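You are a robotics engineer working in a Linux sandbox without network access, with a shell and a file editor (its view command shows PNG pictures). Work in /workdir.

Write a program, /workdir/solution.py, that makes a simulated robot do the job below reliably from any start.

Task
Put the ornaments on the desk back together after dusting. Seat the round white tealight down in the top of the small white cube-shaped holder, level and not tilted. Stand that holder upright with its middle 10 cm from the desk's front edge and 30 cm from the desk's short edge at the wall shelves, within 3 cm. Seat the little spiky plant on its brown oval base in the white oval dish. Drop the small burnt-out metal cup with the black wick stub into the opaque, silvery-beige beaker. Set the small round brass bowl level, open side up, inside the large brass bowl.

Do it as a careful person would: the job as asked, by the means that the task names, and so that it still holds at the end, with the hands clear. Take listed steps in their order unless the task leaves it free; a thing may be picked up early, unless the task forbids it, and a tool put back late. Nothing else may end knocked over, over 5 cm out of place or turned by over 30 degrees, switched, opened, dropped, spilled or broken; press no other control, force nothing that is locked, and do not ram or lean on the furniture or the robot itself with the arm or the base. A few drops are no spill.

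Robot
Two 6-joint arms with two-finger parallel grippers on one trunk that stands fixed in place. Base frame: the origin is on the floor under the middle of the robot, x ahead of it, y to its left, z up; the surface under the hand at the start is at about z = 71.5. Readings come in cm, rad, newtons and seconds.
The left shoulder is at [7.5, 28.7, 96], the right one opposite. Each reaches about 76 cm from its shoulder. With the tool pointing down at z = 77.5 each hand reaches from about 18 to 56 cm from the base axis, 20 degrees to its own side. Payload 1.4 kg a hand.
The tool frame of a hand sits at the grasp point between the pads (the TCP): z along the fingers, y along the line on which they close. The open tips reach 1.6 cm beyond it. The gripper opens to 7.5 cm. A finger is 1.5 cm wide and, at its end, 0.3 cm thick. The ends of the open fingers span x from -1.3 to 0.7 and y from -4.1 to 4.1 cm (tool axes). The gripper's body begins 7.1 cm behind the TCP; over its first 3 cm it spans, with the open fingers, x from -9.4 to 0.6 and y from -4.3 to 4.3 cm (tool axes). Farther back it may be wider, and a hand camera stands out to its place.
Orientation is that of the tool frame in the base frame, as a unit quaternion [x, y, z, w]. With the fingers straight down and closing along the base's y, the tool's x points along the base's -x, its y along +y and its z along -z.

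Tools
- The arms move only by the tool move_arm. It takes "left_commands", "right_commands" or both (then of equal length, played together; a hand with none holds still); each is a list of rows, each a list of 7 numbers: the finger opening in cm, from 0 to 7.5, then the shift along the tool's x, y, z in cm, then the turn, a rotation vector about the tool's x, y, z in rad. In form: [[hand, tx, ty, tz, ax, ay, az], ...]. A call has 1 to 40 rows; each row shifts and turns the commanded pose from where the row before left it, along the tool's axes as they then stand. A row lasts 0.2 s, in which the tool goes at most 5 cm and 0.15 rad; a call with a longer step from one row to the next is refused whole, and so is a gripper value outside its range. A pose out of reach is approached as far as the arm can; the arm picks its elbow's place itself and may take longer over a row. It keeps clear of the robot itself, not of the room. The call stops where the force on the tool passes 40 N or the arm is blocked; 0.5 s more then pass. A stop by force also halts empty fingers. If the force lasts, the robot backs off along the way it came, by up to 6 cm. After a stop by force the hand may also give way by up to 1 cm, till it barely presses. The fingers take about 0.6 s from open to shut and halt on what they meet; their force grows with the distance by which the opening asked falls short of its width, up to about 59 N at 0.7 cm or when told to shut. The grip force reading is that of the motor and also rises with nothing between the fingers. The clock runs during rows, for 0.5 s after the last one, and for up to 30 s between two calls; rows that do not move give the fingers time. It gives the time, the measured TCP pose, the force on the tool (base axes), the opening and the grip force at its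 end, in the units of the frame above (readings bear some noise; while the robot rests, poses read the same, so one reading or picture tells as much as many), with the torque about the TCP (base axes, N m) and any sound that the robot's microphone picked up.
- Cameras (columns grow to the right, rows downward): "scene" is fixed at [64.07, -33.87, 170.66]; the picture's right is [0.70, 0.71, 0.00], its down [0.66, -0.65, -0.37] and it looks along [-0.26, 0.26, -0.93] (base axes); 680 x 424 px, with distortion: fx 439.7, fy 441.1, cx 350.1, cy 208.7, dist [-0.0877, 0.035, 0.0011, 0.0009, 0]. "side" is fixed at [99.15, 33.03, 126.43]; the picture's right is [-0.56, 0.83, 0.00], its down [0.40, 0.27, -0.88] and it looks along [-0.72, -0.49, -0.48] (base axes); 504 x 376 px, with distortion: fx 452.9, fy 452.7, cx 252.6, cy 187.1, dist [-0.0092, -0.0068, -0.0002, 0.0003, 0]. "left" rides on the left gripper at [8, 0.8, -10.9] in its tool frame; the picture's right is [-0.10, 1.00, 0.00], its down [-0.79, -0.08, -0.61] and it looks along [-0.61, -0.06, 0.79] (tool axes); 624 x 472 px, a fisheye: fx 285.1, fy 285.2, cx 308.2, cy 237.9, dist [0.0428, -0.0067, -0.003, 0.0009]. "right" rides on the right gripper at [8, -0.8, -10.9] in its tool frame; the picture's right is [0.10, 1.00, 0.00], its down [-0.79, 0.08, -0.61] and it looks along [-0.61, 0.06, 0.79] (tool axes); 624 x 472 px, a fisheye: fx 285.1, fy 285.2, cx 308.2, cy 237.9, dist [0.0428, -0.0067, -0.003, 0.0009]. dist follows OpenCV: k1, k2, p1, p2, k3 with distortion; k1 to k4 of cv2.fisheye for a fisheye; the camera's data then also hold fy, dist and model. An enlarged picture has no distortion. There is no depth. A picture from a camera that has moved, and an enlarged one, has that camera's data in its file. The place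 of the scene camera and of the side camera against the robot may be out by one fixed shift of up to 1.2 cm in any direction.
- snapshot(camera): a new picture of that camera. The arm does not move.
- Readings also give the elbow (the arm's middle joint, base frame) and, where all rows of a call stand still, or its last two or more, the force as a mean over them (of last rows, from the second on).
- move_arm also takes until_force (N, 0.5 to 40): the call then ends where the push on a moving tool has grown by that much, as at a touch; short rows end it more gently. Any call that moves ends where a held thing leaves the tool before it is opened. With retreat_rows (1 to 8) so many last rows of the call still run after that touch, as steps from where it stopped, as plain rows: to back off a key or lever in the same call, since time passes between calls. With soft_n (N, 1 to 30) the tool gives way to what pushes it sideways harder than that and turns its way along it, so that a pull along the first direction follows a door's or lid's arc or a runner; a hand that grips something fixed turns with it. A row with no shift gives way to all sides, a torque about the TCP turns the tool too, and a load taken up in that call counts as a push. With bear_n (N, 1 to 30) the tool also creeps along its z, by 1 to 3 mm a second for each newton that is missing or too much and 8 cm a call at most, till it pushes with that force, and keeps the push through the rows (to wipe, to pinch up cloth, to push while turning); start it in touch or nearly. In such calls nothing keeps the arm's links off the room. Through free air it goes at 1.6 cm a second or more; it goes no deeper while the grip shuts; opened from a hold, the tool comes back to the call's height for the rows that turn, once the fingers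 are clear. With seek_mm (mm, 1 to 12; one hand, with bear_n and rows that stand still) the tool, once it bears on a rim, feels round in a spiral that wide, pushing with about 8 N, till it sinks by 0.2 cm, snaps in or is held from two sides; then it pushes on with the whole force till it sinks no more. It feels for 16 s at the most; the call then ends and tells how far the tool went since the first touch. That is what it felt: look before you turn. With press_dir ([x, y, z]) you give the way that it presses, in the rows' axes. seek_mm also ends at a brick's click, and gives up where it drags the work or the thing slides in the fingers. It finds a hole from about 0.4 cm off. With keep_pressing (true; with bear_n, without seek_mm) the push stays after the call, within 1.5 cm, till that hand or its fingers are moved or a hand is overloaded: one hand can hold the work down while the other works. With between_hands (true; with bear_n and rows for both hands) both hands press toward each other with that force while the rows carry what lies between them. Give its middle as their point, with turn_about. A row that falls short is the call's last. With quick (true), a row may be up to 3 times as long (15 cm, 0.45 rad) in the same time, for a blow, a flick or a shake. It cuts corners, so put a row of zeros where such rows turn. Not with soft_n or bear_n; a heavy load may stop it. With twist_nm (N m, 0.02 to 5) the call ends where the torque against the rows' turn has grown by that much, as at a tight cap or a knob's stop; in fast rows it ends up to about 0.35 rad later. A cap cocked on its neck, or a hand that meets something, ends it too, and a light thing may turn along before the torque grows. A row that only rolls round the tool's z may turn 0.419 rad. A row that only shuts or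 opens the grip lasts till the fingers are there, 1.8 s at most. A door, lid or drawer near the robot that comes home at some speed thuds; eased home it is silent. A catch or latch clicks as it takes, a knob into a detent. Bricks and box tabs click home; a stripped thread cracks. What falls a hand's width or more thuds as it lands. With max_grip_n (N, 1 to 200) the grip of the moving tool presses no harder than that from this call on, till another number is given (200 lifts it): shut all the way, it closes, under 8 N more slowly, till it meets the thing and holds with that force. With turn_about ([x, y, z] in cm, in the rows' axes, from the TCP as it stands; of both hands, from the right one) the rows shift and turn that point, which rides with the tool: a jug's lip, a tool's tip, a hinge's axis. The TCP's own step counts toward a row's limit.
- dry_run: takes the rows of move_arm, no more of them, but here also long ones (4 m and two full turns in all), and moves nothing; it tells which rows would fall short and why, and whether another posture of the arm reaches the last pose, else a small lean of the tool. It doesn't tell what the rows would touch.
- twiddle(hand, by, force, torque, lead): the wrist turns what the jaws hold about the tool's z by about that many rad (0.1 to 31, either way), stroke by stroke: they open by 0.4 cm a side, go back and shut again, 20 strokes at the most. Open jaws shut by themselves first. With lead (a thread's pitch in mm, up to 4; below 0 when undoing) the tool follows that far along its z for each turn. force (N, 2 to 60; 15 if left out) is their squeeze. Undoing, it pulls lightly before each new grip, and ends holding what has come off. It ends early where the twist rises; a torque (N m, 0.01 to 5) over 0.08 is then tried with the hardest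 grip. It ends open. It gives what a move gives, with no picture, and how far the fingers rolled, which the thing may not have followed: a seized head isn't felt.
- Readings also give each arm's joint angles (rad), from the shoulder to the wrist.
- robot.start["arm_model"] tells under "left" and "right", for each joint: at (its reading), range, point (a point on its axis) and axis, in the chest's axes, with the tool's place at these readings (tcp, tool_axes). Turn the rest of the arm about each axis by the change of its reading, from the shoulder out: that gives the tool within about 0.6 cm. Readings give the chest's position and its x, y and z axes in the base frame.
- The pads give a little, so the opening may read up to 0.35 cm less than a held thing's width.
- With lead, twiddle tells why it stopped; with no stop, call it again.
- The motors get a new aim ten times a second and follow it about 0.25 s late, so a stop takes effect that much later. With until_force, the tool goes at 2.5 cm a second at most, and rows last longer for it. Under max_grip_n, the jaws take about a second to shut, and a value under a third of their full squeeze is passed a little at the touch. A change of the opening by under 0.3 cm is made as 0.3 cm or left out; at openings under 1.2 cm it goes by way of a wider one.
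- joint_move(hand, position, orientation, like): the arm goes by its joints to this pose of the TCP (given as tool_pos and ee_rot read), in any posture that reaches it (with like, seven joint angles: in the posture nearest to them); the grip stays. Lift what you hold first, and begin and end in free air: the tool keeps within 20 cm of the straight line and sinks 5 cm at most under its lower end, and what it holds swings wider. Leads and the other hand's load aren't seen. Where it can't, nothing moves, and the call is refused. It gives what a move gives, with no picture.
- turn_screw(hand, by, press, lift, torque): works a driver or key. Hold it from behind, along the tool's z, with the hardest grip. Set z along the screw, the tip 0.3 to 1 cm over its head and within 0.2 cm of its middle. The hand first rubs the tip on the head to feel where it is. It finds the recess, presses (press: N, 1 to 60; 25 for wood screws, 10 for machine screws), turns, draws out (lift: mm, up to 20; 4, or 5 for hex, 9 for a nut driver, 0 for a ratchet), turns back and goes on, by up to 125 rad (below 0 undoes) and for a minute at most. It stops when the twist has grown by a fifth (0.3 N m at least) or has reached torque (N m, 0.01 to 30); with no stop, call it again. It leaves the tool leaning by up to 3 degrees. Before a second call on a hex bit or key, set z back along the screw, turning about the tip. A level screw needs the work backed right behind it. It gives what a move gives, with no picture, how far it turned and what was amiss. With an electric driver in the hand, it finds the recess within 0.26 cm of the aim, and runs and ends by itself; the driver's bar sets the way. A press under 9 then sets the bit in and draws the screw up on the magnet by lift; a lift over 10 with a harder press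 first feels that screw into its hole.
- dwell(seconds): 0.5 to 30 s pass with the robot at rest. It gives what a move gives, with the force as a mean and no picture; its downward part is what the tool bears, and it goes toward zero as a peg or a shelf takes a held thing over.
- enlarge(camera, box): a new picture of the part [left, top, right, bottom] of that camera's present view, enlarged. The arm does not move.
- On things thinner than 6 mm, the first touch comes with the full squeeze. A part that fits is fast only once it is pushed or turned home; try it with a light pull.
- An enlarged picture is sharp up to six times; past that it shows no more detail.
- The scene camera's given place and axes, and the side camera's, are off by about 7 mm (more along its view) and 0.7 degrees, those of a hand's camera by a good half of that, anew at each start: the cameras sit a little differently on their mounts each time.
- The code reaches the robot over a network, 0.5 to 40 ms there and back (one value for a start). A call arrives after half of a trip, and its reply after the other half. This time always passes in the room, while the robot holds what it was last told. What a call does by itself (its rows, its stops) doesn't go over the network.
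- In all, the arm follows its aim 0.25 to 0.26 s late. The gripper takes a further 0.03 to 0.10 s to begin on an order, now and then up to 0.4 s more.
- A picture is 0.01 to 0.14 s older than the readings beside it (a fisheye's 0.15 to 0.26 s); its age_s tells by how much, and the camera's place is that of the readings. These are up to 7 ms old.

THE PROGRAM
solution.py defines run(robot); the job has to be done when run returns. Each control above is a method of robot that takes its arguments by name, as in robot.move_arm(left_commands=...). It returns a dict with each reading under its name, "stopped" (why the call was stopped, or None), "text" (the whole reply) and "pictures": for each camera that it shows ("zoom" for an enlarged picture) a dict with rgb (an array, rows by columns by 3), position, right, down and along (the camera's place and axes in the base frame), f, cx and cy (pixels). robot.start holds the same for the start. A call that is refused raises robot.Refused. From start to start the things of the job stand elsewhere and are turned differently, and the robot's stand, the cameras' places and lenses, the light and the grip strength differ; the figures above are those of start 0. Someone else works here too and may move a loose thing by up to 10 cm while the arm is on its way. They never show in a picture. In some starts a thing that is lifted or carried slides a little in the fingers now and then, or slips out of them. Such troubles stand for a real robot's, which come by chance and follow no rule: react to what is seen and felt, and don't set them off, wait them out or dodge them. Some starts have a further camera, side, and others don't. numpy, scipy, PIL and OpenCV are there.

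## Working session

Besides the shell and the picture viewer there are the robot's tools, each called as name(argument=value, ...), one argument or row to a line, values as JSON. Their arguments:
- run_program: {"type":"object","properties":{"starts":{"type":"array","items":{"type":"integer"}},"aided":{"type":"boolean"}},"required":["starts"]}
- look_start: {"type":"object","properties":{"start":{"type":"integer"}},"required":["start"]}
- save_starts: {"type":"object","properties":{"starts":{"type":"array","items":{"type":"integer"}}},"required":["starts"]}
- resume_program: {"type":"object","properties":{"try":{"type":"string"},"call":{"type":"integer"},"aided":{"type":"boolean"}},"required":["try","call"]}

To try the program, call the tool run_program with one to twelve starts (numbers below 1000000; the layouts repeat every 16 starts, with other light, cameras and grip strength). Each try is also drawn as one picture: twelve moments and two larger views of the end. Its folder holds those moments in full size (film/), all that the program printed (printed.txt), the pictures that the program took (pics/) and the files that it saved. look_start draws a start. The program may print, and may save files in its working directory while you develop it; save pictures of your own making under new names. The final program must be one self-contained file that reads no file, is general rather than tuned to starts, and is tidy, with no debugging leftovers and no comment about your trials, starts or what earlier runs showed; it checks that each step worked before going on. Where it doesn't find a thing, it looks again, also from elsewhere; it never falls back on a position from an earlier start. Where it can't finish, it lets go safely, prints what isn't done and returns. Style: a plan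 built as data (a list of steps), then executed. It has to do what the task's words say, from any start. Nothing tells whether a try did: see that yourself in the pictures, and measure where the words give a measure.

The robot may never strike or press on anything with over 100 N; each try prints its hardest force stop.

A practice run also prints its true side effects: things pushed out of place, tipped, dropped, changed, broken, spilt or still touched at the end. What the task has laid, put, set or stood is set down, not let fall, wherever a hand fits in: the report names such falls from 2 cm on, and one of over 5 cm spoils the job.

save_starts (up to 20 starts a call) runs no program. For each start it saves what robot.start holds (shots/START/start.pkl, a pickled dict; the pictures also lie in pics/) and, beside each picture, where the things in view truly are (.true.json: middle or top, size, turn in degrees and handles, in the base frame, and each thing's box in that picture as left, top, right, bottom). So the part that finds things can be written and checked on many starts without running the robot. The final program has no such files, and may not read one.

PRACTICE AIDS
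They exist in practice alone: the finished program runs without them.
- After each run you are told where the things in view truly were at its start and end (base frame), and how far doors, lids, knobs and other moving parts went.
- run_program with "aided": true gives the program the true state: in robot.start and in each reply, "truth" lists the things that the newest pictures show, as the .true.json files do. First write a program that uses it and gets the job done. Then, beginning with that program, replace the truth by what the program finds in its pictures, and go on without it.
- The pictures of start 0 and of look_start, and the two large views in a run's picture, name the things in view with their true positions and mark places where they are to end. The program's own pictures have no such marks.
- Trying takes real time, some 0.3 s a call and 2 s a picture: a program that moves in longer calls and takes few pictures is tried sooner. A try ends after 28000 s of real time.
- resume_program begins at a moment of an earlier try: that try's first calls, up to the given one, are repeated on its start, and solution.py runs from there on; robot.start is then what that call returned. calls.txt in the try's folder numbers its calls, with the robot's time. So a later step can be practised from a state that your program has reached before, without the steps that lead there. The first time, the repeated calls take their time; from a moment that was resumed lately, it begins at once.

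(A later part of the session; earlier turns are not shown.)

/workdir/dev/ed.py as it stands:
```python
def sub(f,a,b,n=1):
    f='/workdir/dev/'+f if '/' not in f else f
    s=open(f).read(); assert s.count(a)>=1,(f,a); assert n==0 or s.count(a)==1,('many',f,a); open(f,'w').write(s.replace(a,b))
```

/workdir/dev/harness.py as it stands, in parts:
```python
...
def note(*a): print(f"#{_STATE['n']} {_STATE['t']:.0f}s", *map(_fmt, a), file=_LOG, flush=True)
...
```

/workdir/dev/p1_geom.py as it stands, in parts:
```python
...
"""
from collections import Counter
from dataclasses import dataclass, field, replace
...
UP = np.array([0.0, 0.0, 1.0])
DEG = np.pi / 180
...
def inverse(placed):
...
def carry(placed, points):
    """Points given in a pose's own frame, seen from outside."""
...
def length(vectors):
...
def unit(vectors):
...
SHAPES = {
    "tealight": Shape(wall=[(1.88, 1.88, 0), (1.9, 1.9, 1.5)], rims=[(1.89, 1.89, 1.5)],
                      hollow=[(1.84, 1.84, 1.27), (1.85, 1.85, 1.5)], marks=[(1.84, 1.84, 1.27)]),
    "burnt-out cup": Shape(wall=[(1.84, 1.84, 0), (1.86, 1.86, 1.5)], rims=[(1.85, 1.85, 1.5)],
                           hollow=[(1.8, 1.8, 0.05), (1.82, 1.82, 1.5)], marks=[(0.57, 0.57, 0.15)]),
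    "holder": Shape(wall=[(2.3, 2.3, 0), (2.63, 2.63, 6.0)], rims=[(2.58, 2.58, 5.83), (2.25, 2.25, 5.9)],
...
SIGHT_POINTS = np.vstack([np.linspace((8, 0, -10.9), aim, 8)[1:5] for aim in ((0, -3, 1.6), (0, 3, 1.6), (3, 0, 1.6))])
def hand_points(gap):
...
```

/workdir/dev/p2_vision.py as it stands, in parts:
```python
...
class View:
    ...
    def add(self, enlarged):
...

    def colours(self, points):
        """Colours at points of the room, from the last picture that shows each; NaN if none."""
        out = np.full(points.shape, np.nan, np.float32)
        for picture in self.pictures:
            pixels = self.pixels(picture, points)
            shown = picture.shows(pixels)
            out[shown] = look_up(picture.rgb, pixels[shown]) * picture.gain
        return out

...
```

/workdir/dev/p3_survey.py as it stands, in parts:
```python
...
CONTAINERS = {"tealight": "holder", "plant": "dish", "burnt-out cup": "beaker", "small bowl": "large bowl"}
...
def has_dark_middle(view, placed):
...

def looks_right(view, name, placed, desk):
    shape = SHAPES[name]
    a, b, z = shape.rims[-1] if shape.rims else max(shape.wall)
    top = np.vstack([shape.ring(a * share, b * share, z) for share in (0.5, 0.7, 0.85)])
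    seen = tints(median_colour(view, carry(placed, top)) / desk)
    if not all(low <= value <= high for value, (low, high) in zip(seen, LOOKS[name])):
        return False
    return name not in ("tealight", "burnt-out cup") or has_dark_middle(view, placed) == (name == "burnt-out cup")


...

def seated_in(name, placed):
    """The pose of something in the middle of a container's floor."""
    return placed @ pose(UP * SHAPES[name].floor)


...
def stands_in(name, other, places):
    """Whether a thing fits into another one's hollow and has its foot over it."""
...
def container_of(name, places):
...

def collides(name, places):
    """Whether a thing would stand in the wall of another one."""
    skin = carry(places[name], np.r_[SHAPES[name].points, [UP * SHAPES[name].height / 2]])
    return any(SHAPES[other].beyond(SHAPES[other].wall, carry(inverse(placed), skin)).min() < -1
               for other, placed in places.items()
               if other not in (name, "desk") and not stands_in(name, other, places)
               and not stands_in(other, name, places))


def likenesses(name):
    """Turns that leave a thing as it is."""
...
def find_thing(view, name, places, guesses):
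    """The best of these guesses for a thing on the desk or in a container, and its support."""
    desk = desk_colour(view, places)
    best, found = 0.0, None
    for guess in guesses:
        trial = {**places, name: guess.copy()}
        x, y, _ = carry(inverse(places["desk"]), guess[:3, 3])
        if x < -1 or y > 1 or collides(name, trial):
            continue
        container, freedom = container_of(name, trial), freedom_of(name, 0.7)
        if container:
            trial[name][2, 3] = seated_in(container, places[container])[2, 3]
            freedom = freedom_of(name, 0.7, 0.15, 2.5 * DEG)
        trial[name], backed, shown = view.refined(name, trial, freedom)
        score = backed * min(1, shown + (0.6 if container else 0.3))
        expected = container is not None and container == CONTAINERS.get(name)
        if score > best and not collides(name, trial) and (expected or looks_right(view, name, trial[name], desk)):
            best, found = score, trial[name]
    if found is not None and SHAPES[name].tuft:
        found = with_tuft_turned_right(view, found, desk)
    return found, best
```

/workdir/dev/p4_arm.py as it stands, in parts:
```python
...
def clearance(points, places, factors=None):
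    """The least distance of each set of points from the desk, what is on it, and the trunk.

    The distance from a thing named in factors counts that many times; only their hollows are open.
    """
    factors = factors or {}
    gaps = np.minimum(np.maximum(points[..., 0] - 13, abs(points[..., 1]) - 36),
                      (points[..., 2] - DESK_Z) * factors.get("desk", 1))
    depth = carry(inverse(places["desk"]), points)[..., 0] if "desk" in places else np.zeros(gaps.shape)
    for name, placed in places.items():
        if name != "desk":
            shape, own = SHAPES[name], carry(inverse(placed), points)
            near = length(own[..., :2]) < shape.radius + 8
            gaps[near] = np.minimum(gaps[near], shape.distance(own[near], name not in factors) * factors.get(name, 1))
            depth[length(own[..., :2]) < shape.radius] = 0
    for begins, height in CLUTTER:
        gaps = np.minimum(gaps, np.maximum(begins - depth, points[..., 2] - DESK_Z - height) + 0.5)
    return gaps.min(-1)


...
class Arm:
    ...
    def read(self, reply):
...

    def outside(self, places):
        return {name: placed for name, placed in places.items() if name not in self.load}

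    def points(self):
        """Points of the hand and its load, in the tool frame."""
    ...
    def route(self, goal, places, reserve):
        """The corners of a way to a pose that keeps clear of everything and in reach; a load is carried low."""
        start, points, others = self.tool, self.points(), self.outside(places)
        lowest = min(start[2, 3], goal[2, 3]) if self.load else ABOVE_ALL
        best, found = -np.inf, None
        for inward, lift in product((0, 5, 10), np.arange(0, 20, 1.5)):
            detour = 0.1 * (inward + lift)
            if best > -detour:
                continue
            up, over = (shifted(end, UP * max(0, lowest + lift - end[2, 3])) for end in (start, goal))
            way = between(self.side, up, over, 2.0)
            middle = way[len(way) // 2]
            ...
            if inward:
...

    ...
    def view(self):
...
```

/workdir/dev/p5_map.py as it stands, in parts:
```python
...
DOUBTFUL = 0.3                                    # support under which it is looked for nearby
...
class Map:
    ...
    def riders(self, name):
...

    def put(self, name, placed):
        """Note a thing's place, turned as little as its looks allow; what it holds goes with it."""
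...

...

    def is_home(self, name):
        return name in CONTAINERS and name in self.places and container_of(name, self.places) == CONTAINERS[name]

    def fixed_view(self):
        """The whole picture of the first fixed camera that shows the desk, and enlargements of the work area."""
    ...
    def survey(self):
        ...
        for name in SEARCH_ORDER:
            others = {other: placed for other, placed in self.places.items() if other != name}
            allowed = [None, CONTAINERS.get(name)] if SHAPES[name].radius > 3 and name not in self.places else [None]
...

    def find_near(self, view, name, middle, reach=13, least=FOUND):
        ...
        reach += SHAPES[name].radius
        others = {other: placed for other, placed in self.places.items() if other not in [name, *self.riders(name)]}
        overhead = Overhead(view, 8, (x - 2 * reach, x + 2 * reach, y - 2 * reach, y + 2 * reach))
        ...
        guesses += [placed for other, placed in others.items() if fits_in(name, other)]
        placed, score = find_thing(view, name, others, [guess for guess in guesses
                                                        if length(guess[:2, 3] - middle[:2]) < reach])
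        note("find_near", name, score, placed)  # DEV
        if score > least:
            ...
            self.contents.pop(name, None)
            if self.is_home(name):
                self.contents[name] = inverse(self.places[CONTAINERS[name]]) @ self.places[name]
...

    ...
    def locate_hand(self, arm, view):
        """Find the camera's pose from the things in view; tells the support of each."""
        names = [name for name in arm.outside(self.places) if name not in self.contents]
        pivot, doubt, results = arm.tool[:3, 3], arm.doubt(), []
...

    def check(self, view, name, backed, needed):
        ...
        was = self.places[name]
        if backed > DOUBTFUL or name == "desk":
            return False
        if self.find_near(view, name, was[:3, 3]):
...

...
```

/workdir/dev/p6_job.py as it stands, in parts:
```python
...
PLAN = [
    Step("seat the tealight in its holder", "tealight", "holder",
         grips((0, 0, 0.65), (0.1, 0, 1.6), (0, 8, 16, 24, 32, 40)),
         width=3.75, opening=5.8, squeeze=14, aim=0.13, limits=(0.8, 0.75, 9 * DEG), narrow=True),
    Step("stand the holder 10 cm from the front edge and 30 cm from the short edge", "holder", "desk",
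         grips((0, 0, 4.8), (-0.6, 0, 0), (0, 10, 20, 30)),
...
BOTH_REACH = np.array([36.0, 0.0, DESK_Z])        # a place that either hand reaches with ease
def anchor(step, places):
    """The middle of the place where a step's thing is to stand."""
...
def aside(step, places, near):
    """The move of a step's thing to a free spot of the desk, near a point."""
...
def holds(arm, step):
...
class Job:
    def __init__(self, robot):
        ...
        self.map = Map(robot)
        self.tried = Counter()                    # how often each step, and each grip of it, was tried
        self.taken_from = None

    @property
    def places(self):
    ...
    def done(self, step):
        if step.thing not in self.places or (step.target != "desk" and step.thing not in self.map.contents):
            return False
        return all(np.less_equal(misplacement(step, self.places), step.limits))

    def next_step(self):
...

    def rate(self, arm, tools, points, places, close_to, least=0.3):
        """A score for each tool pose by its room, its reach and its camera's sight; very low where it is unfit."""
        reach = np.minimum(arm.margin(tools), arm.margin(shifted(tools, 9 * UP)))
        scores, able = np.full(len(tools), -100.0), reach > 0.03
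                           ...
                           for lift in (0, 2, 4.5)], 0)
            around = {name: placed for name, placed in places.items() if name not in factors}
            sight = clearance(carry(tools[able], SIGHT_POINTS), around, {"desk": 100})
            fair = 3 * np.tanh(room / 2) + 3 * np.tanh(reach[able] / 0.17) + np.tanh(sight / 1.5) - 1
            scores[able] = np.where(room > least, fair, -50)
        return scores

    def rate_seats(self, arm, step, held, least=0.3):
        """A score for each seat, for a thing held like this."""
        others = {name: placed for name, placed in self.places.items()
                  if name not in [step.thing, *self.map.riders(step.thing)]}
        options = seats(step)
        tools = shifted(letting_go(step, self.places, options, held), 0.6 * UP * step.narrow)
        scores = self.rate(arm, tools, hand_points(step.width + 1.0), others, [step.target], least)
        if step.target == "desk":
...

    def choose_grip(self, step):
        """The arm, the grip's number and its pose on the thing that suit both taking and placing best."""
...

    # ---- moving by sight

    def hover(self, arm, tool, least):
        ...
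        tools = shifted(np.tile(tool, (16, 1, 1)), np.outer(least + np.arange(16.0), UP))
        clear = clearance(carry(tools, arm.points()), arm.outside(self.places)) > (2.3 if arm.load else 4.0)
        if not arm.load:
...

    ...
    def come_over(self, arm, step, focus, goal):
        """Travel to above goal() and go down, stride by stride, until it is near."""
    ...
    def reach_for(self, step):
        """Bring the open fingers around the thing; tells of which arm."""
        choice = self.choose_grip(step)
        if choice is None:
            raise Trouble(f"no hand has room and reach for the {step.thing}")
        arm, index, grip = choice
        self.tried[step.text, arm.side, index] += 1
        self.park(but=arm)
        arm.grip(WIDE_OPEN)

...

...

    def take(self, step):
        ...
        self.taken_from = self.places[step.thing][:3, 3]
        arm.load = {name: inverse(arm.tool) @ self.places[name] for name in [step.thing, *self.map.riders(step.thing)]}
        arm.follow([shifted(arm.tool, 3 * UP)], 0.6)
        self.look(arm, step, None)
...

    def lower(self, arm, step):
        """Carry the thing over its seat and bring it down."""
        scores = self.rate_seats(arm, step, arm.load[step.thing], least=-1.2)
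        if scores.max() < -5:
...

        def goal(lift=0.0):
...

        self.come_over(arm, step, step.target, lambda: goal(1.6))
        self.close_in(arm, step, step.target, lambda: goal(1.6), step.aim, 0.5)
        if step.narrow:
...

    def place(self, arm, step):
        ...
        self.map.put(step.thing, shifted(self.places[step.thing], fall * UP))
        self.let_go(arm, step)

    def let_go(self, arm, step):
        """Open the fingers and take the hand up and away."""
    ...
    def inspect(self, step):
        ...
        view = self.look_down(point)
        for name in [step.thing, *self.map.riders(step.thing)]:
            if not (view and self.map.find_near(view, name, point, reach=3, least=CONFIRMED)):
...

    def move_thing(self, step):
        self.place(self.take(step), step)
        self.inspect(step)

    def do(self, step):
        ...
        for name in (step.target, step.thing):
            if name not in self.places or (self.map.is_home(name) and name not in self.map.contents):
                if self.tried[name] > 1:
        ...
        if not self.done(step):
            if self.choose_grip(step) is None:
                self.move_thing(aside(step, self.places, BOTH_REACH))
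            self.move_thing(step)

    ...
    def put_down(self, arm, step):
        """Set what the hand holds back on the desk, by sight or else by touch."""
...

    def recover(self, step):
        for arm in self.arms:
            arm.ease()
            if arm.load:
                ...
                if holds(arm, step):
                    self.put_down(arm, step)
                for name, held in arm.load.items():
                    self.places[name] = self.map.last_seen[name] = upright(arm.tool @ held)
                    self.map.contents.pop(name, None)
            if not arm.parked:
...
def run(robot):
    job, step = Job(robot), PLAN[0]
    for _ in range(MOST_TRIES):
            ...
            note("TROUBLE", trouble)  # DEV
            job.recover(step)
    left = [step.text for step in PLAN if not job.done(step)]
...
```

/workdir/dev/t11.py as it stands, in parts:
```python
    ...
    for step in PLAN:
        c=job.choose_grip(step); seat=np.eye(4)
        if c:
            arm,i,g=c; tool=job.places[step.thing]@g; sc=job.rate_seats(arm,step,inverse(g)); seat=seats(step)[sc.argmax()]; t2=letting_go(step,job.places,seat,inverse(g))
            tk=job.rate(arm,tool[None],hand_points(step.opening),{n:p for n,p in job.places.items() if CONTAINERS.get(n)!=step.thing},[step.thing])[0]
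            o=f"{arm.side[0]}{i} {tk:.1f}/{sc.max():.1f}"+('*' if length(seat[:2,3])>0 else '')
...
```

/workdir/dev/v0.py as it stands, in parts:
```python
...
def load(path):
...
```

View /workdir/pics/a.png

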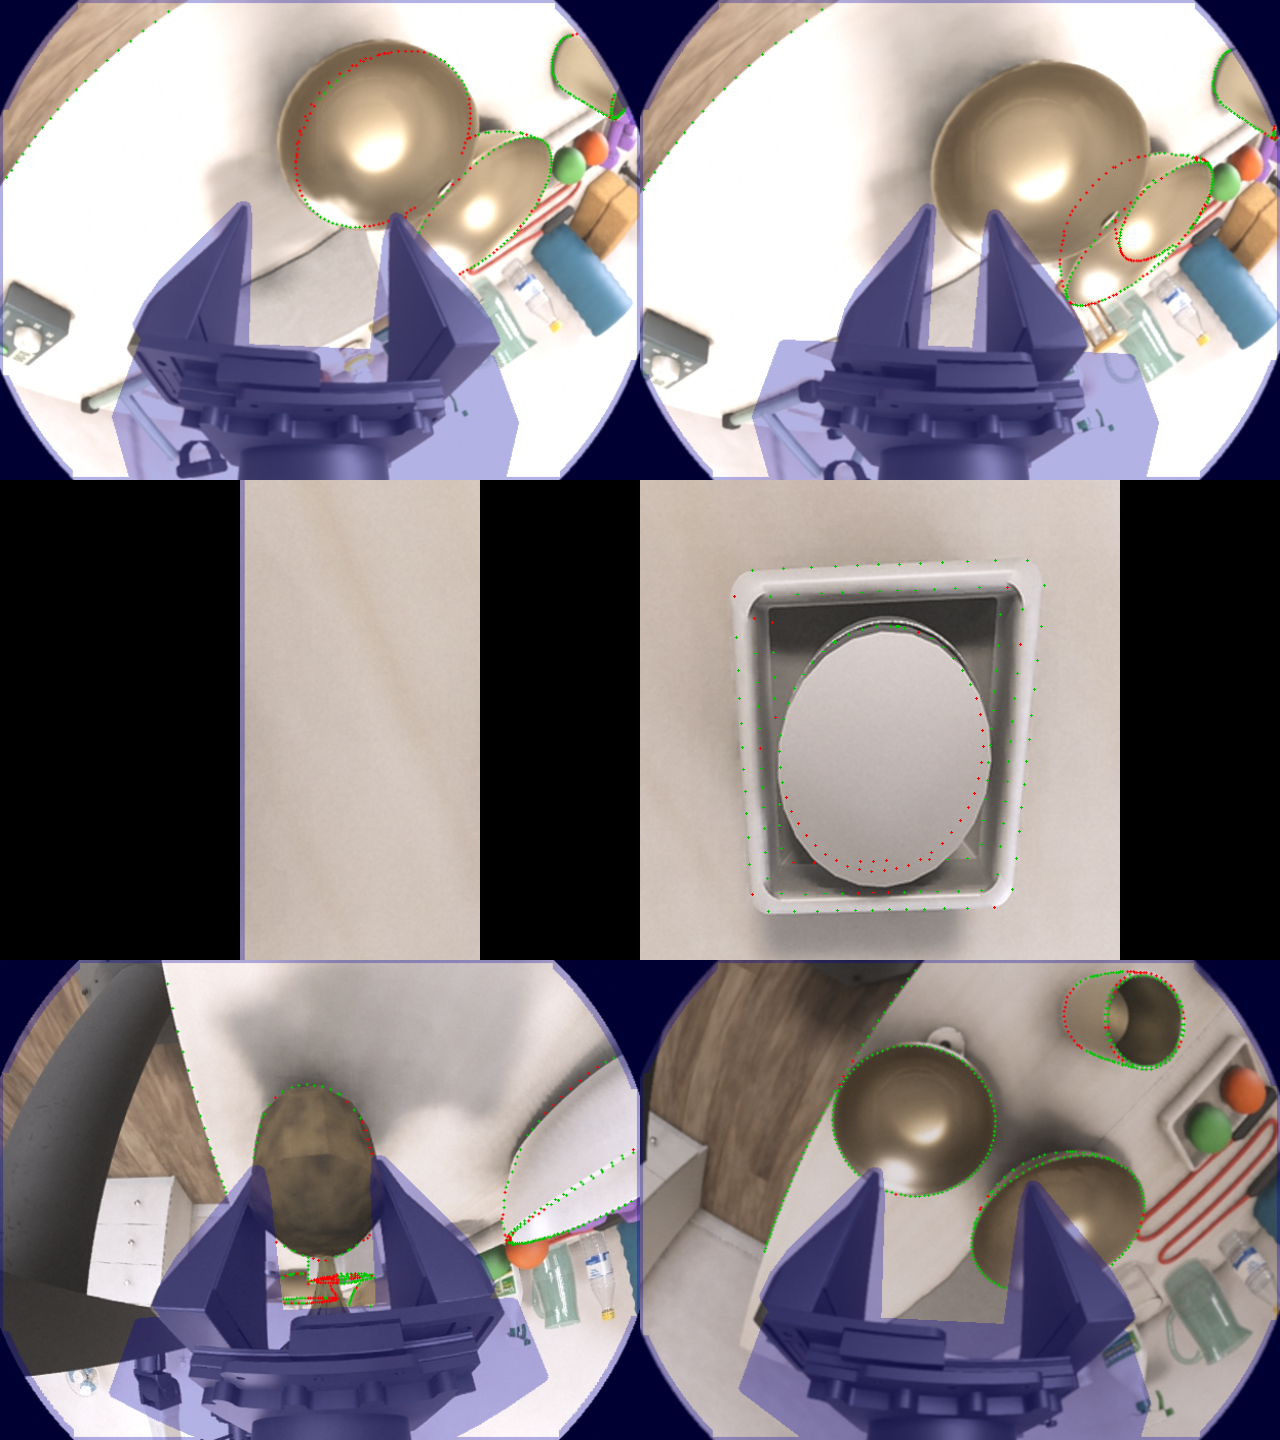

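```bash
cd /workdir/dev; cat > /tmp/e3.py <<'E'
import sys; sys.path.insert(0,'/workdir/dev')
from ed import sub
# identity of the two discs
sub('p3_survey.py','''def looks_right(view, name, placed, desk):
    shape = SHAPES[name]
''','''def resemblance(view, name, places, desk):
    """How well the colours at a thing's place suit it, from 0 to 1."""
    shape, placed = SHAPES[name], places[name]
''')
sub('p3_survey.py','''        return False
    return name not in ("tealight", "burnt-out cup") or has_dark_middle(view, placed) == (name == "burnt-out cup")
''','''        return 0.0
    if name not in ("tealight", "burnt-out cup") or has_dark_middle(view, placed) == (name == "burnt-out cup"):
        return 1.0
    return 0.68 if name == "burnt-out cup" and is_home("tealight", places) else 0.0      # it may lie bottom up
''')
sub('p3_survey.py','''def collides(name, places):''','''def is_home(name, places):
    return name in CONTAINERS and name in places and container_of(name, places) == CONTAINERS[name]


def collides(name, places):''')
sub('p3_survey.py','''        score = backed * min(1, shown + (0.6 if container else 0.3))
        expected = container is not None and container == CONTAINERS.get(name)
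        if score > best and not collides(name, trial) and (expected or looks_right(view, name, trial[name], desk)):
            best, found = score, trial[name]
''','''        score = backed * min(1, shown + (min(0.6, 3 * shown) if container else 0.3))
        if not is_home(name, trial):
            score *= resemblance(view, name, trial, desk)
        if score > best and not collides(name, trial):
            best, found = score, trial[name]
''')
sub('p5_map.py','''    def is_home(self, name):
        return name in CONTAINERS and name in self.places and container_of(name, self.places) == CONTAINERS[name]

''','')
sub('p5_map.py','''        placed, score = find_thing(view, name, others, [guess for guess in guesses
                                                        if length(guess[:2, 3] - middle[:2]) < reach])
''','''        guesses = [guess for guess in guesses if length(guess[:2, 3] - middle[:2]) < reach
                   and (view.slant(guess[:3, 3]) < 38 * DEG or not container_of(name, {**others, name: guess}))]
        placed, score = find_thing(view, name, others, guesses)
''')
sub('p5_map.py','if self.is_home(name):','if is_home(name, self.places):')
sub('p2_vision.py','''    def colours(self, points):''','''    def slant(self, point):
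        """How far from straight above a point is seen."""
        return np.arccos(unit(self.camera[:3, 3] - point) @ UP)

    def colours(self, points):''')
sub('p5_map.py','''        if backed > DOUBTFUL or name == "desk":
            return False''','''        if backed > DOUBTFUL or name == "desk" or (view.slant(was[:3, 3]) > 65 * DEG and not needed):
            return False''')
# the job
sub('p6_job.py','''    for name, placed in places.items():
        if name not in ("desk", step.thing) and not stands_in(name, step.thing, places):
            gaps''','''    for name, placed in [*places.items(), *((other.thing, anchor(other, places)) for other in PLAN if other.spot)]:
        if name != "desk" and name != step.thing and not (name in places and stands_in(name, step.thing, places)):
            gaps''')
sub('p6_job.py','''        self.tried = Counter()                    # how often each step, and each grip of it, was tried
        self.taken_from = None
''','''        self.tried = Counter()                    # how often each step was tried and each thing not found
        self.attempts = defaultdict(list)         # the tool poses that were tried for a thing, by arm
        self.dropped = set()                      # things that fell and have not been set down since
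        self.step, self.taken_from = PLAN[0], None
''')
sub('p1_geom.py','import Counter','import Counter, defaultdict')
sub('p6_job.py','''        if step.thing not in self.places or (step.target != "desk" and step.thing not in self.map.contents):
            return False
        return all(''','''        if step.thing not in (self.places if step.target == "desk" else self.map.contents):
            return False
        if step.thing not in self.places or (step.thing in self.dropped and not step.narrow):
            return False
        return all(''')
sub('p6_job.py','''    def rate(self, arm, tools, points, places, close_to, least=0.3):
        """A score for each tool pose by its room, its reach and its camera's sight; very low where it is unfit."""
''','''    def rate(self, arm, step, tools, points, places, close_to, least=0.3):
        """A score for each tool pose by its room, its reach and its camera's sight; very low where it is unfit."""
''')
sub('p6_job.py','''            scores[able] = np.where(room > least, fair, -50)
        return scores

    def rate_seats(self, arm, step, held, least=0.3):
        """A score for each seat, for a thing held like this."""
        others = {name: placed for name, placed in self.places.items()
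                  if name not in [step.thing, *self.map.riders(step.thing)]}
''','''            scores[able] = np.where(room > least, fair, -50)
        for tried in self.attempts[step.thing, arm.side]:
            scores -= np.exp(-(((tools - tried) / [0.7, 0.7, 0.7, 5]) ** 2).sum((1, 2)))
        return scores

    def rate_seats(self, arm, step, held, places, least=0.3):
        """A score for each seat, for a thing held like this."""
        others = without(places, self.map.with_riders(step.thing))
''')
sub('p6_job.py','scores = self.rate(arm, tools, hand_points(step.width + 1.0)','scores = self.rate(arm, step, tools, hand_points(step.width + 1.0)')
old=open('p6_job.py').read(); a=old.index('    def choose_grip('); b=old.index('    # ---- moving by sight')
new='''    def choose_grip(self, step, places):
        """The arm and the tool pose on the thing that suit both taking and placing best; None if none do."""
        best, found = -5.0, None
        others, close_to = without(places, self.map.riders(step.thing)), [step.thing, container_of(step.thing, places)]
        for arm, grip in product(self.arms, step.grips):
            options = likenesses(step.thing) @ grip
            taking = self.rate(arm, step, places[step.thing] @ options, hand_points(step.opening), others, close_to)
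            if taking.max() < -5:
                continue
            both = taking.max(), self.rate_seats(arm, step, inverse(grip), places).max()
            score = min(both) + 0.3 * sum(both) - 2.5 * np.arcsin(abs(grip[2, 0]))
            if score > best:
                best, found = score, (arm, options[taking.argmax()])
        note("grip", found and found[0].side, found and found[1], best)  # DEV
        return found

    def making_room(self, step):
        """The move that makes a step possible: of a thing that is in the way, or else of its own thing."""
        for other in PLAN:
            if other.thing in self.places and other.thing not in (step.thing, step.target, *self.map.contents):
                if self.choose_grip(step, without(self.places, self.map.with_riders(other.thing))):
                    return aside(other, self.places, self.places[other.thing][:3, 3])
        return aside(step, self.places, BOTH_REACH)

'''
open('p6_job.py','w').write(old[:a]+new+old[b:])
sub('p6_job.py','''        choice = self.choose_grip(step)
''','''        choice = self.choose_grip(step, self.places)
''')
sub('p6_job.py','''        arm, index, grip = choice
        self.tried[step.text, arm.side, index] += 1
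''','''        arm, grip = choice
        self.attempts[step.thing, arm.side].append(self.places[step.thing] @ grip)
''')
sub('p6_job.py','self.rate_seats(arm, step, arm.load[step.thing], least=-1.2)','self.rate_seats(arm, step, arm.load[step.thing], self.places, least=-1.2)')
sub('p6_job.py','''        self.come_over(arm, step, step.target, lambda: goal(1.6))
''','''        self.attempts[step.thing, arm.side].append(goal())
        self.come_over(arm, step, step.target, lambda: goal(1.6))
''')
sub('p6_job.py','''for name in [step.thing, *self.map.riders(step.thing)]}
        arm.follow''','''for name in self.map.with_riders(step.thing)}
        arm.follow''')
sub('p6_job.py','for name in [step.thing, *self.map.riders(step.thing)]:','for name in self.map.with_riders(step.thing):')
sub('p6_job.py','''        self.let_go(arm, step)

    def let_go''','''        self.dropped.discard(step.thing)
        self.let_go(arm, step)

    def let_go''')
sub('p6_job.py','''    def move_thing(self, step):
''','''    def move_thing(self, step):
        self.step = step
''')
sub('p6_job.py','(self.map.is_home(name) and','(is_home(name, self.places) and')
sub('p6_job.py','''            if self.choose_grip(step) is None:
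                self.move_thing(aside(step, self.places, BOTH_REACH))
''','''            if self.choose_grip(step, self.places) is None:
                self.move_thing(self.making_room(step))
''')
sub('p6_job.py','''    def recover(self, step):
        for arm in self.arms:
''','''    def recover(self):
        """Free the hands, and note where what they held may be now."""
        step = self.step
        for arm in self.arms:
''')
sub('p6_job.py','''                    self.put_down(arm, step)
                for name''','''                    self.put_down(arm, step)
                if not holds(arm, step):
                    self.dropped.add(step.thing)
                for name''')
sub('p6_job.py','job, step = Job(robot), PLAN[0]','job = Job(robot)')
sub('p6_job.py','job.recover(step)','job.recover()')
sub('p5_map.py','''    def put(self, name, placed):''','''    def with_riders(self, name):
        return [name, *self.riders(name)]

    def put(self, name, placed):''')
sub('p5_map.py','others = {other: placed for other, placed in self.places.items() if other not in [name, *self.riders(name)]}','others = without(self.places, self.with_riders(name))')
sub('p5_map.py','others = {other: placed for other, placed in self.places.items() if other != name}','others = without(self.places, [name])')
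sub('p3_survey.py','''def seated_in(name, placed):''','''def without(places, names):
    return {name: placed for name, placed in places.items() if name not in names}


def seated_in(name, placed):''')
sub('p4_arm.py','''    def outside(self, places):
        return {name: placed for name, placed in places.items() if name not in self.load}

''','')
sub('p4_arm.py','self.outside(places)','without(places, self.load)')
sub('p5_map.py','names = [name for name in arm.outside(self.places) if name not in self.contents]','names = list(without(self.places, [*arm.load, *self.contents]))')
sub('p6_job.py','arm.outside(self.places)','without(self.places, arm.load)')
sub('p6_job.py','''            around = {name: placed for name, placed in places.items() if name not in factors}
            sight = clearance(carry(tools[able], SIGHT_POINTS), around, {"desk": 100})''','''            sight = clearance(carry(tools[able], SIGHT_POINTS), without(places, factors), {"desk": 100})''')
E
python /tmp/e3.py; cd ..; python - <<'E'
import re
s=open('dev/t11.py').read()
s=s.replace("job.choose_grip(step)","job.choose_grip(step,job.places)").replace("arm,i,g=c;","arm,g=c; i=int(round(np.arcsin(abs(g[2,0]))/DEG));").replace("job.rate_seats(arm,step,inverse(g))","job.rate_seats(arm,step,inverse(g),job.places)").replace("job.rate(arm,tool","job.rate(arm,step,tool")
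open('dev/t11.py','w').write(s)
E
python build.py; python dev/t11.py; cat dev/t7.py | head -30; grep -n "looks_right\|\.outside\|map.is_home" dev/*.py
```

```text
1761 lines
0 r32 3.9/6.4 v12  | l0 5.9/5.9 v12   | l8 5.3/5.4 v11   | r0 5.9/5.2 v9    | r8 6.0/4.6 v5    0.7
1 l40 3.2/6.4 v4   | l0 5.7/5.9 v12   | l8 5.3/4.8 v10   | r32 5.3/5.9 v7   | r8 6.0/4.6 v19   0.6
2 r16 4.6/6.4 v4   | l20 5.8/5.9 v12  | l8 5.7/5.2 v12   | r32 5.3/5.6 v15  | r8 6.0/4.6 v5    0.7
3 r0 5.8/6.4 v8    | l10 5.4/5.9 v12  | l8 4.5/5.6 v12   | r24 5.2/5.4 v9   | r8 6.0/4.6 v5    0.9
4 l24 5.2/6.4 v3   | l20 5.2/5.9 v12  | l30 5.6/5.7 v11  | r32 5.3/5.8 v5   | r8 6.0/4.6 v5    0.7
5 l8 3.7/6.3 v9    | l20 5.3/6.0 v2   | l8 4.4/5.6 v13   | r0 5.9/4.9 v12   | r8 6.0/4.6 v7    0.8
6 l0 5.6/6.4 v2    | l0 5.9/5.9 v2    | l8 5.6/5.6 v12   | r0 4.5/5.6 v11   | r8 6.0/4.6 v7    0.9
7 l24 2.6/6.4 v3   | l0 5.9/5.9 v12   | l8 5.7/5.6 v12   | r24 5.5/5.8 v9   | r8 6.0/4.6 v5    0.7
8 l24 4.9/6.4 v10  | l0 5.5/5.9 v12   | l30 5.8/5.5 v11  | r40 5.0/5.8 v14  | r8 6.0/4.6 v18   0.6
9 l0 5.5/6.1 v3    | r0 5.9/5.4 v12   | l8 4.6/5.5 v12   | r24 5.5/5.4 v8   | r8 6.0/4.6 v5    0.9
10 r0 5.1/6.4 v2    | l20 5.6/6.0 v12  | l8 5.7/5.5 v11   | r24 5.5/5.6 v9   | r8 6.0/4.6 v5    0.8
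11 l0 5.0/6.2 v2    | l30 5.8/6.0 v12  | l8 5.7/4.7 v10   | r24 5.5/5.5 v9   | r8 6.0/4.6 v19   0.8
12 r0 4.4/6.3 v8    | r20 5.7/5.8 v2   | l30 5.8/5.7 v12  | r32 5.3/5.8 v15  | r8 6.0/4.6 v5    0.8
13 r0 5.6/5.7 v12   | l0 5.9/5.9 v12   | l8 5.0/4.7 v10   | l40 5.0/5.8 v16  | r8 6.0/4.6 v19   0.8
14 l0 5.7/6.3 v2    | r0 5.1/5.4 v8    | l8 5.3/5.6 v12   | r0 5.9/5.7 v12   | r8 6.0/4.6 v8    1.0
15 l16 5.6/6.4 v10  | l20 5.7/6.0 v12  | l38 5.8/5.1 v7   | r32 4.9/5.6 v15  | r8 6.0/4.6 v18   0.8
from common import *
import common
for s in map(int,sys.argv[1:]) if sys.argv[1:] else range(1,13):
    L=pickle.load(open(f'runs/005_start{s}/log.pkl','rb'))['log']; T={**true_places(s),**truth_places(L[0]['truth'])}; t=time.time()
    raw=Picture(L[0]['pic']); v=View([raw],raw.stated_pose.copy()); d=find_desk(v)
    for l in L[1:10]: v.add(Picture(l['pic']))
    M=Map.__new__(Map); M.places={'desk':d}; M.contents={}; M.last_seen={}; M.fixed_view=lambda:v; off=d[:2,3]-T['desk'][:2,3]; sc={}
    common.note=lambda *a: sc.__setitem__(a[1],a[2]); M.survey(); out=[]
    for n in SEARCH_ORDER:
        p=M.places.get(n); ok=p is not None and length(p[:2,3]-T[n][:2,3]-off)<2 and (n!='plant' or abs(wrap(yaw_of(p)-yaw_of(T[n])))<.2)
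        out.append(f"{n[:5]}{'' if ok else '!!!'} {sc[n]:.2f}")
    print(s,' '.join(out),round(time.time()-t,1))
```

```bash
cd /workdir; grep -q "def keep" dev/common.py || echo "def keep(*a): pass" >> dev/common.py; python dev/t7.py 2>&1 | tail -13
```

```text
1 large 0.70 small 0.84 dish 0.70 beake 0.76 holde 0.88 plant 0.70 burnt 0.88 teali 0.82 6.4
2 large 0.85 small 0.89 dish 0.67 beake 0.86 holde 0.99 plant 0.77 burnt 0.81 teali 0.92 6.0
3 large 0.94 small 0.85 dish 0.67 beake 0.82 holde 0.96 plant 0.74 burnt 0.85 teali 0.87 6.2
4 large 0.73 small 0.90 dish 0.74 beake 0.76 holde 0.97 plant 0.68 burnt 0.92 teali 0.98 6.3
5 large 0.88 small 0.95 dish 0.63 beake 0.87 holde 0.89 plant 0.73 burnt 0.83 teali 0.89 6.1
6 large 0.94 small 0.87 dish 0.61 beake 0.86 holde 0.81 plant 0.79 burnt 0.91 teali 0.80 6.5
7 large 0.93 small 0.93 dish 0.71 beake 0.84 holde 0.85 plant 0.79 burnt 0.77 teali 0.71 6.6
8 large 0.93 small 0.90 dish 0.71 beake 0.80 holde 0.85 plant 0.77 burnt 0.93 teali 0.76 7.2
9 large 0.93 small 0.94 dish 0.66 beake 0.85 holde 0.87 plant 0.70 burnt 0.83 teali 0.80 6.4
10 large 0.93 small 0.90 dish 0.67 beake 0.85 holde 0.91 plant 0.70 burnt 0.82 teali 0.87 6.6
11 large 0.94 small 0.92 dish 0.63 beake 0.84 holde 0.89 plant 0.75 burnt 0.87 teali 0.97 6.5
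12 large 0.83 small 0.93 dish 0.65 beake 0.82 holde 0.84 plant 0.83 burnt 0.75 teali 0.88 6.3
```

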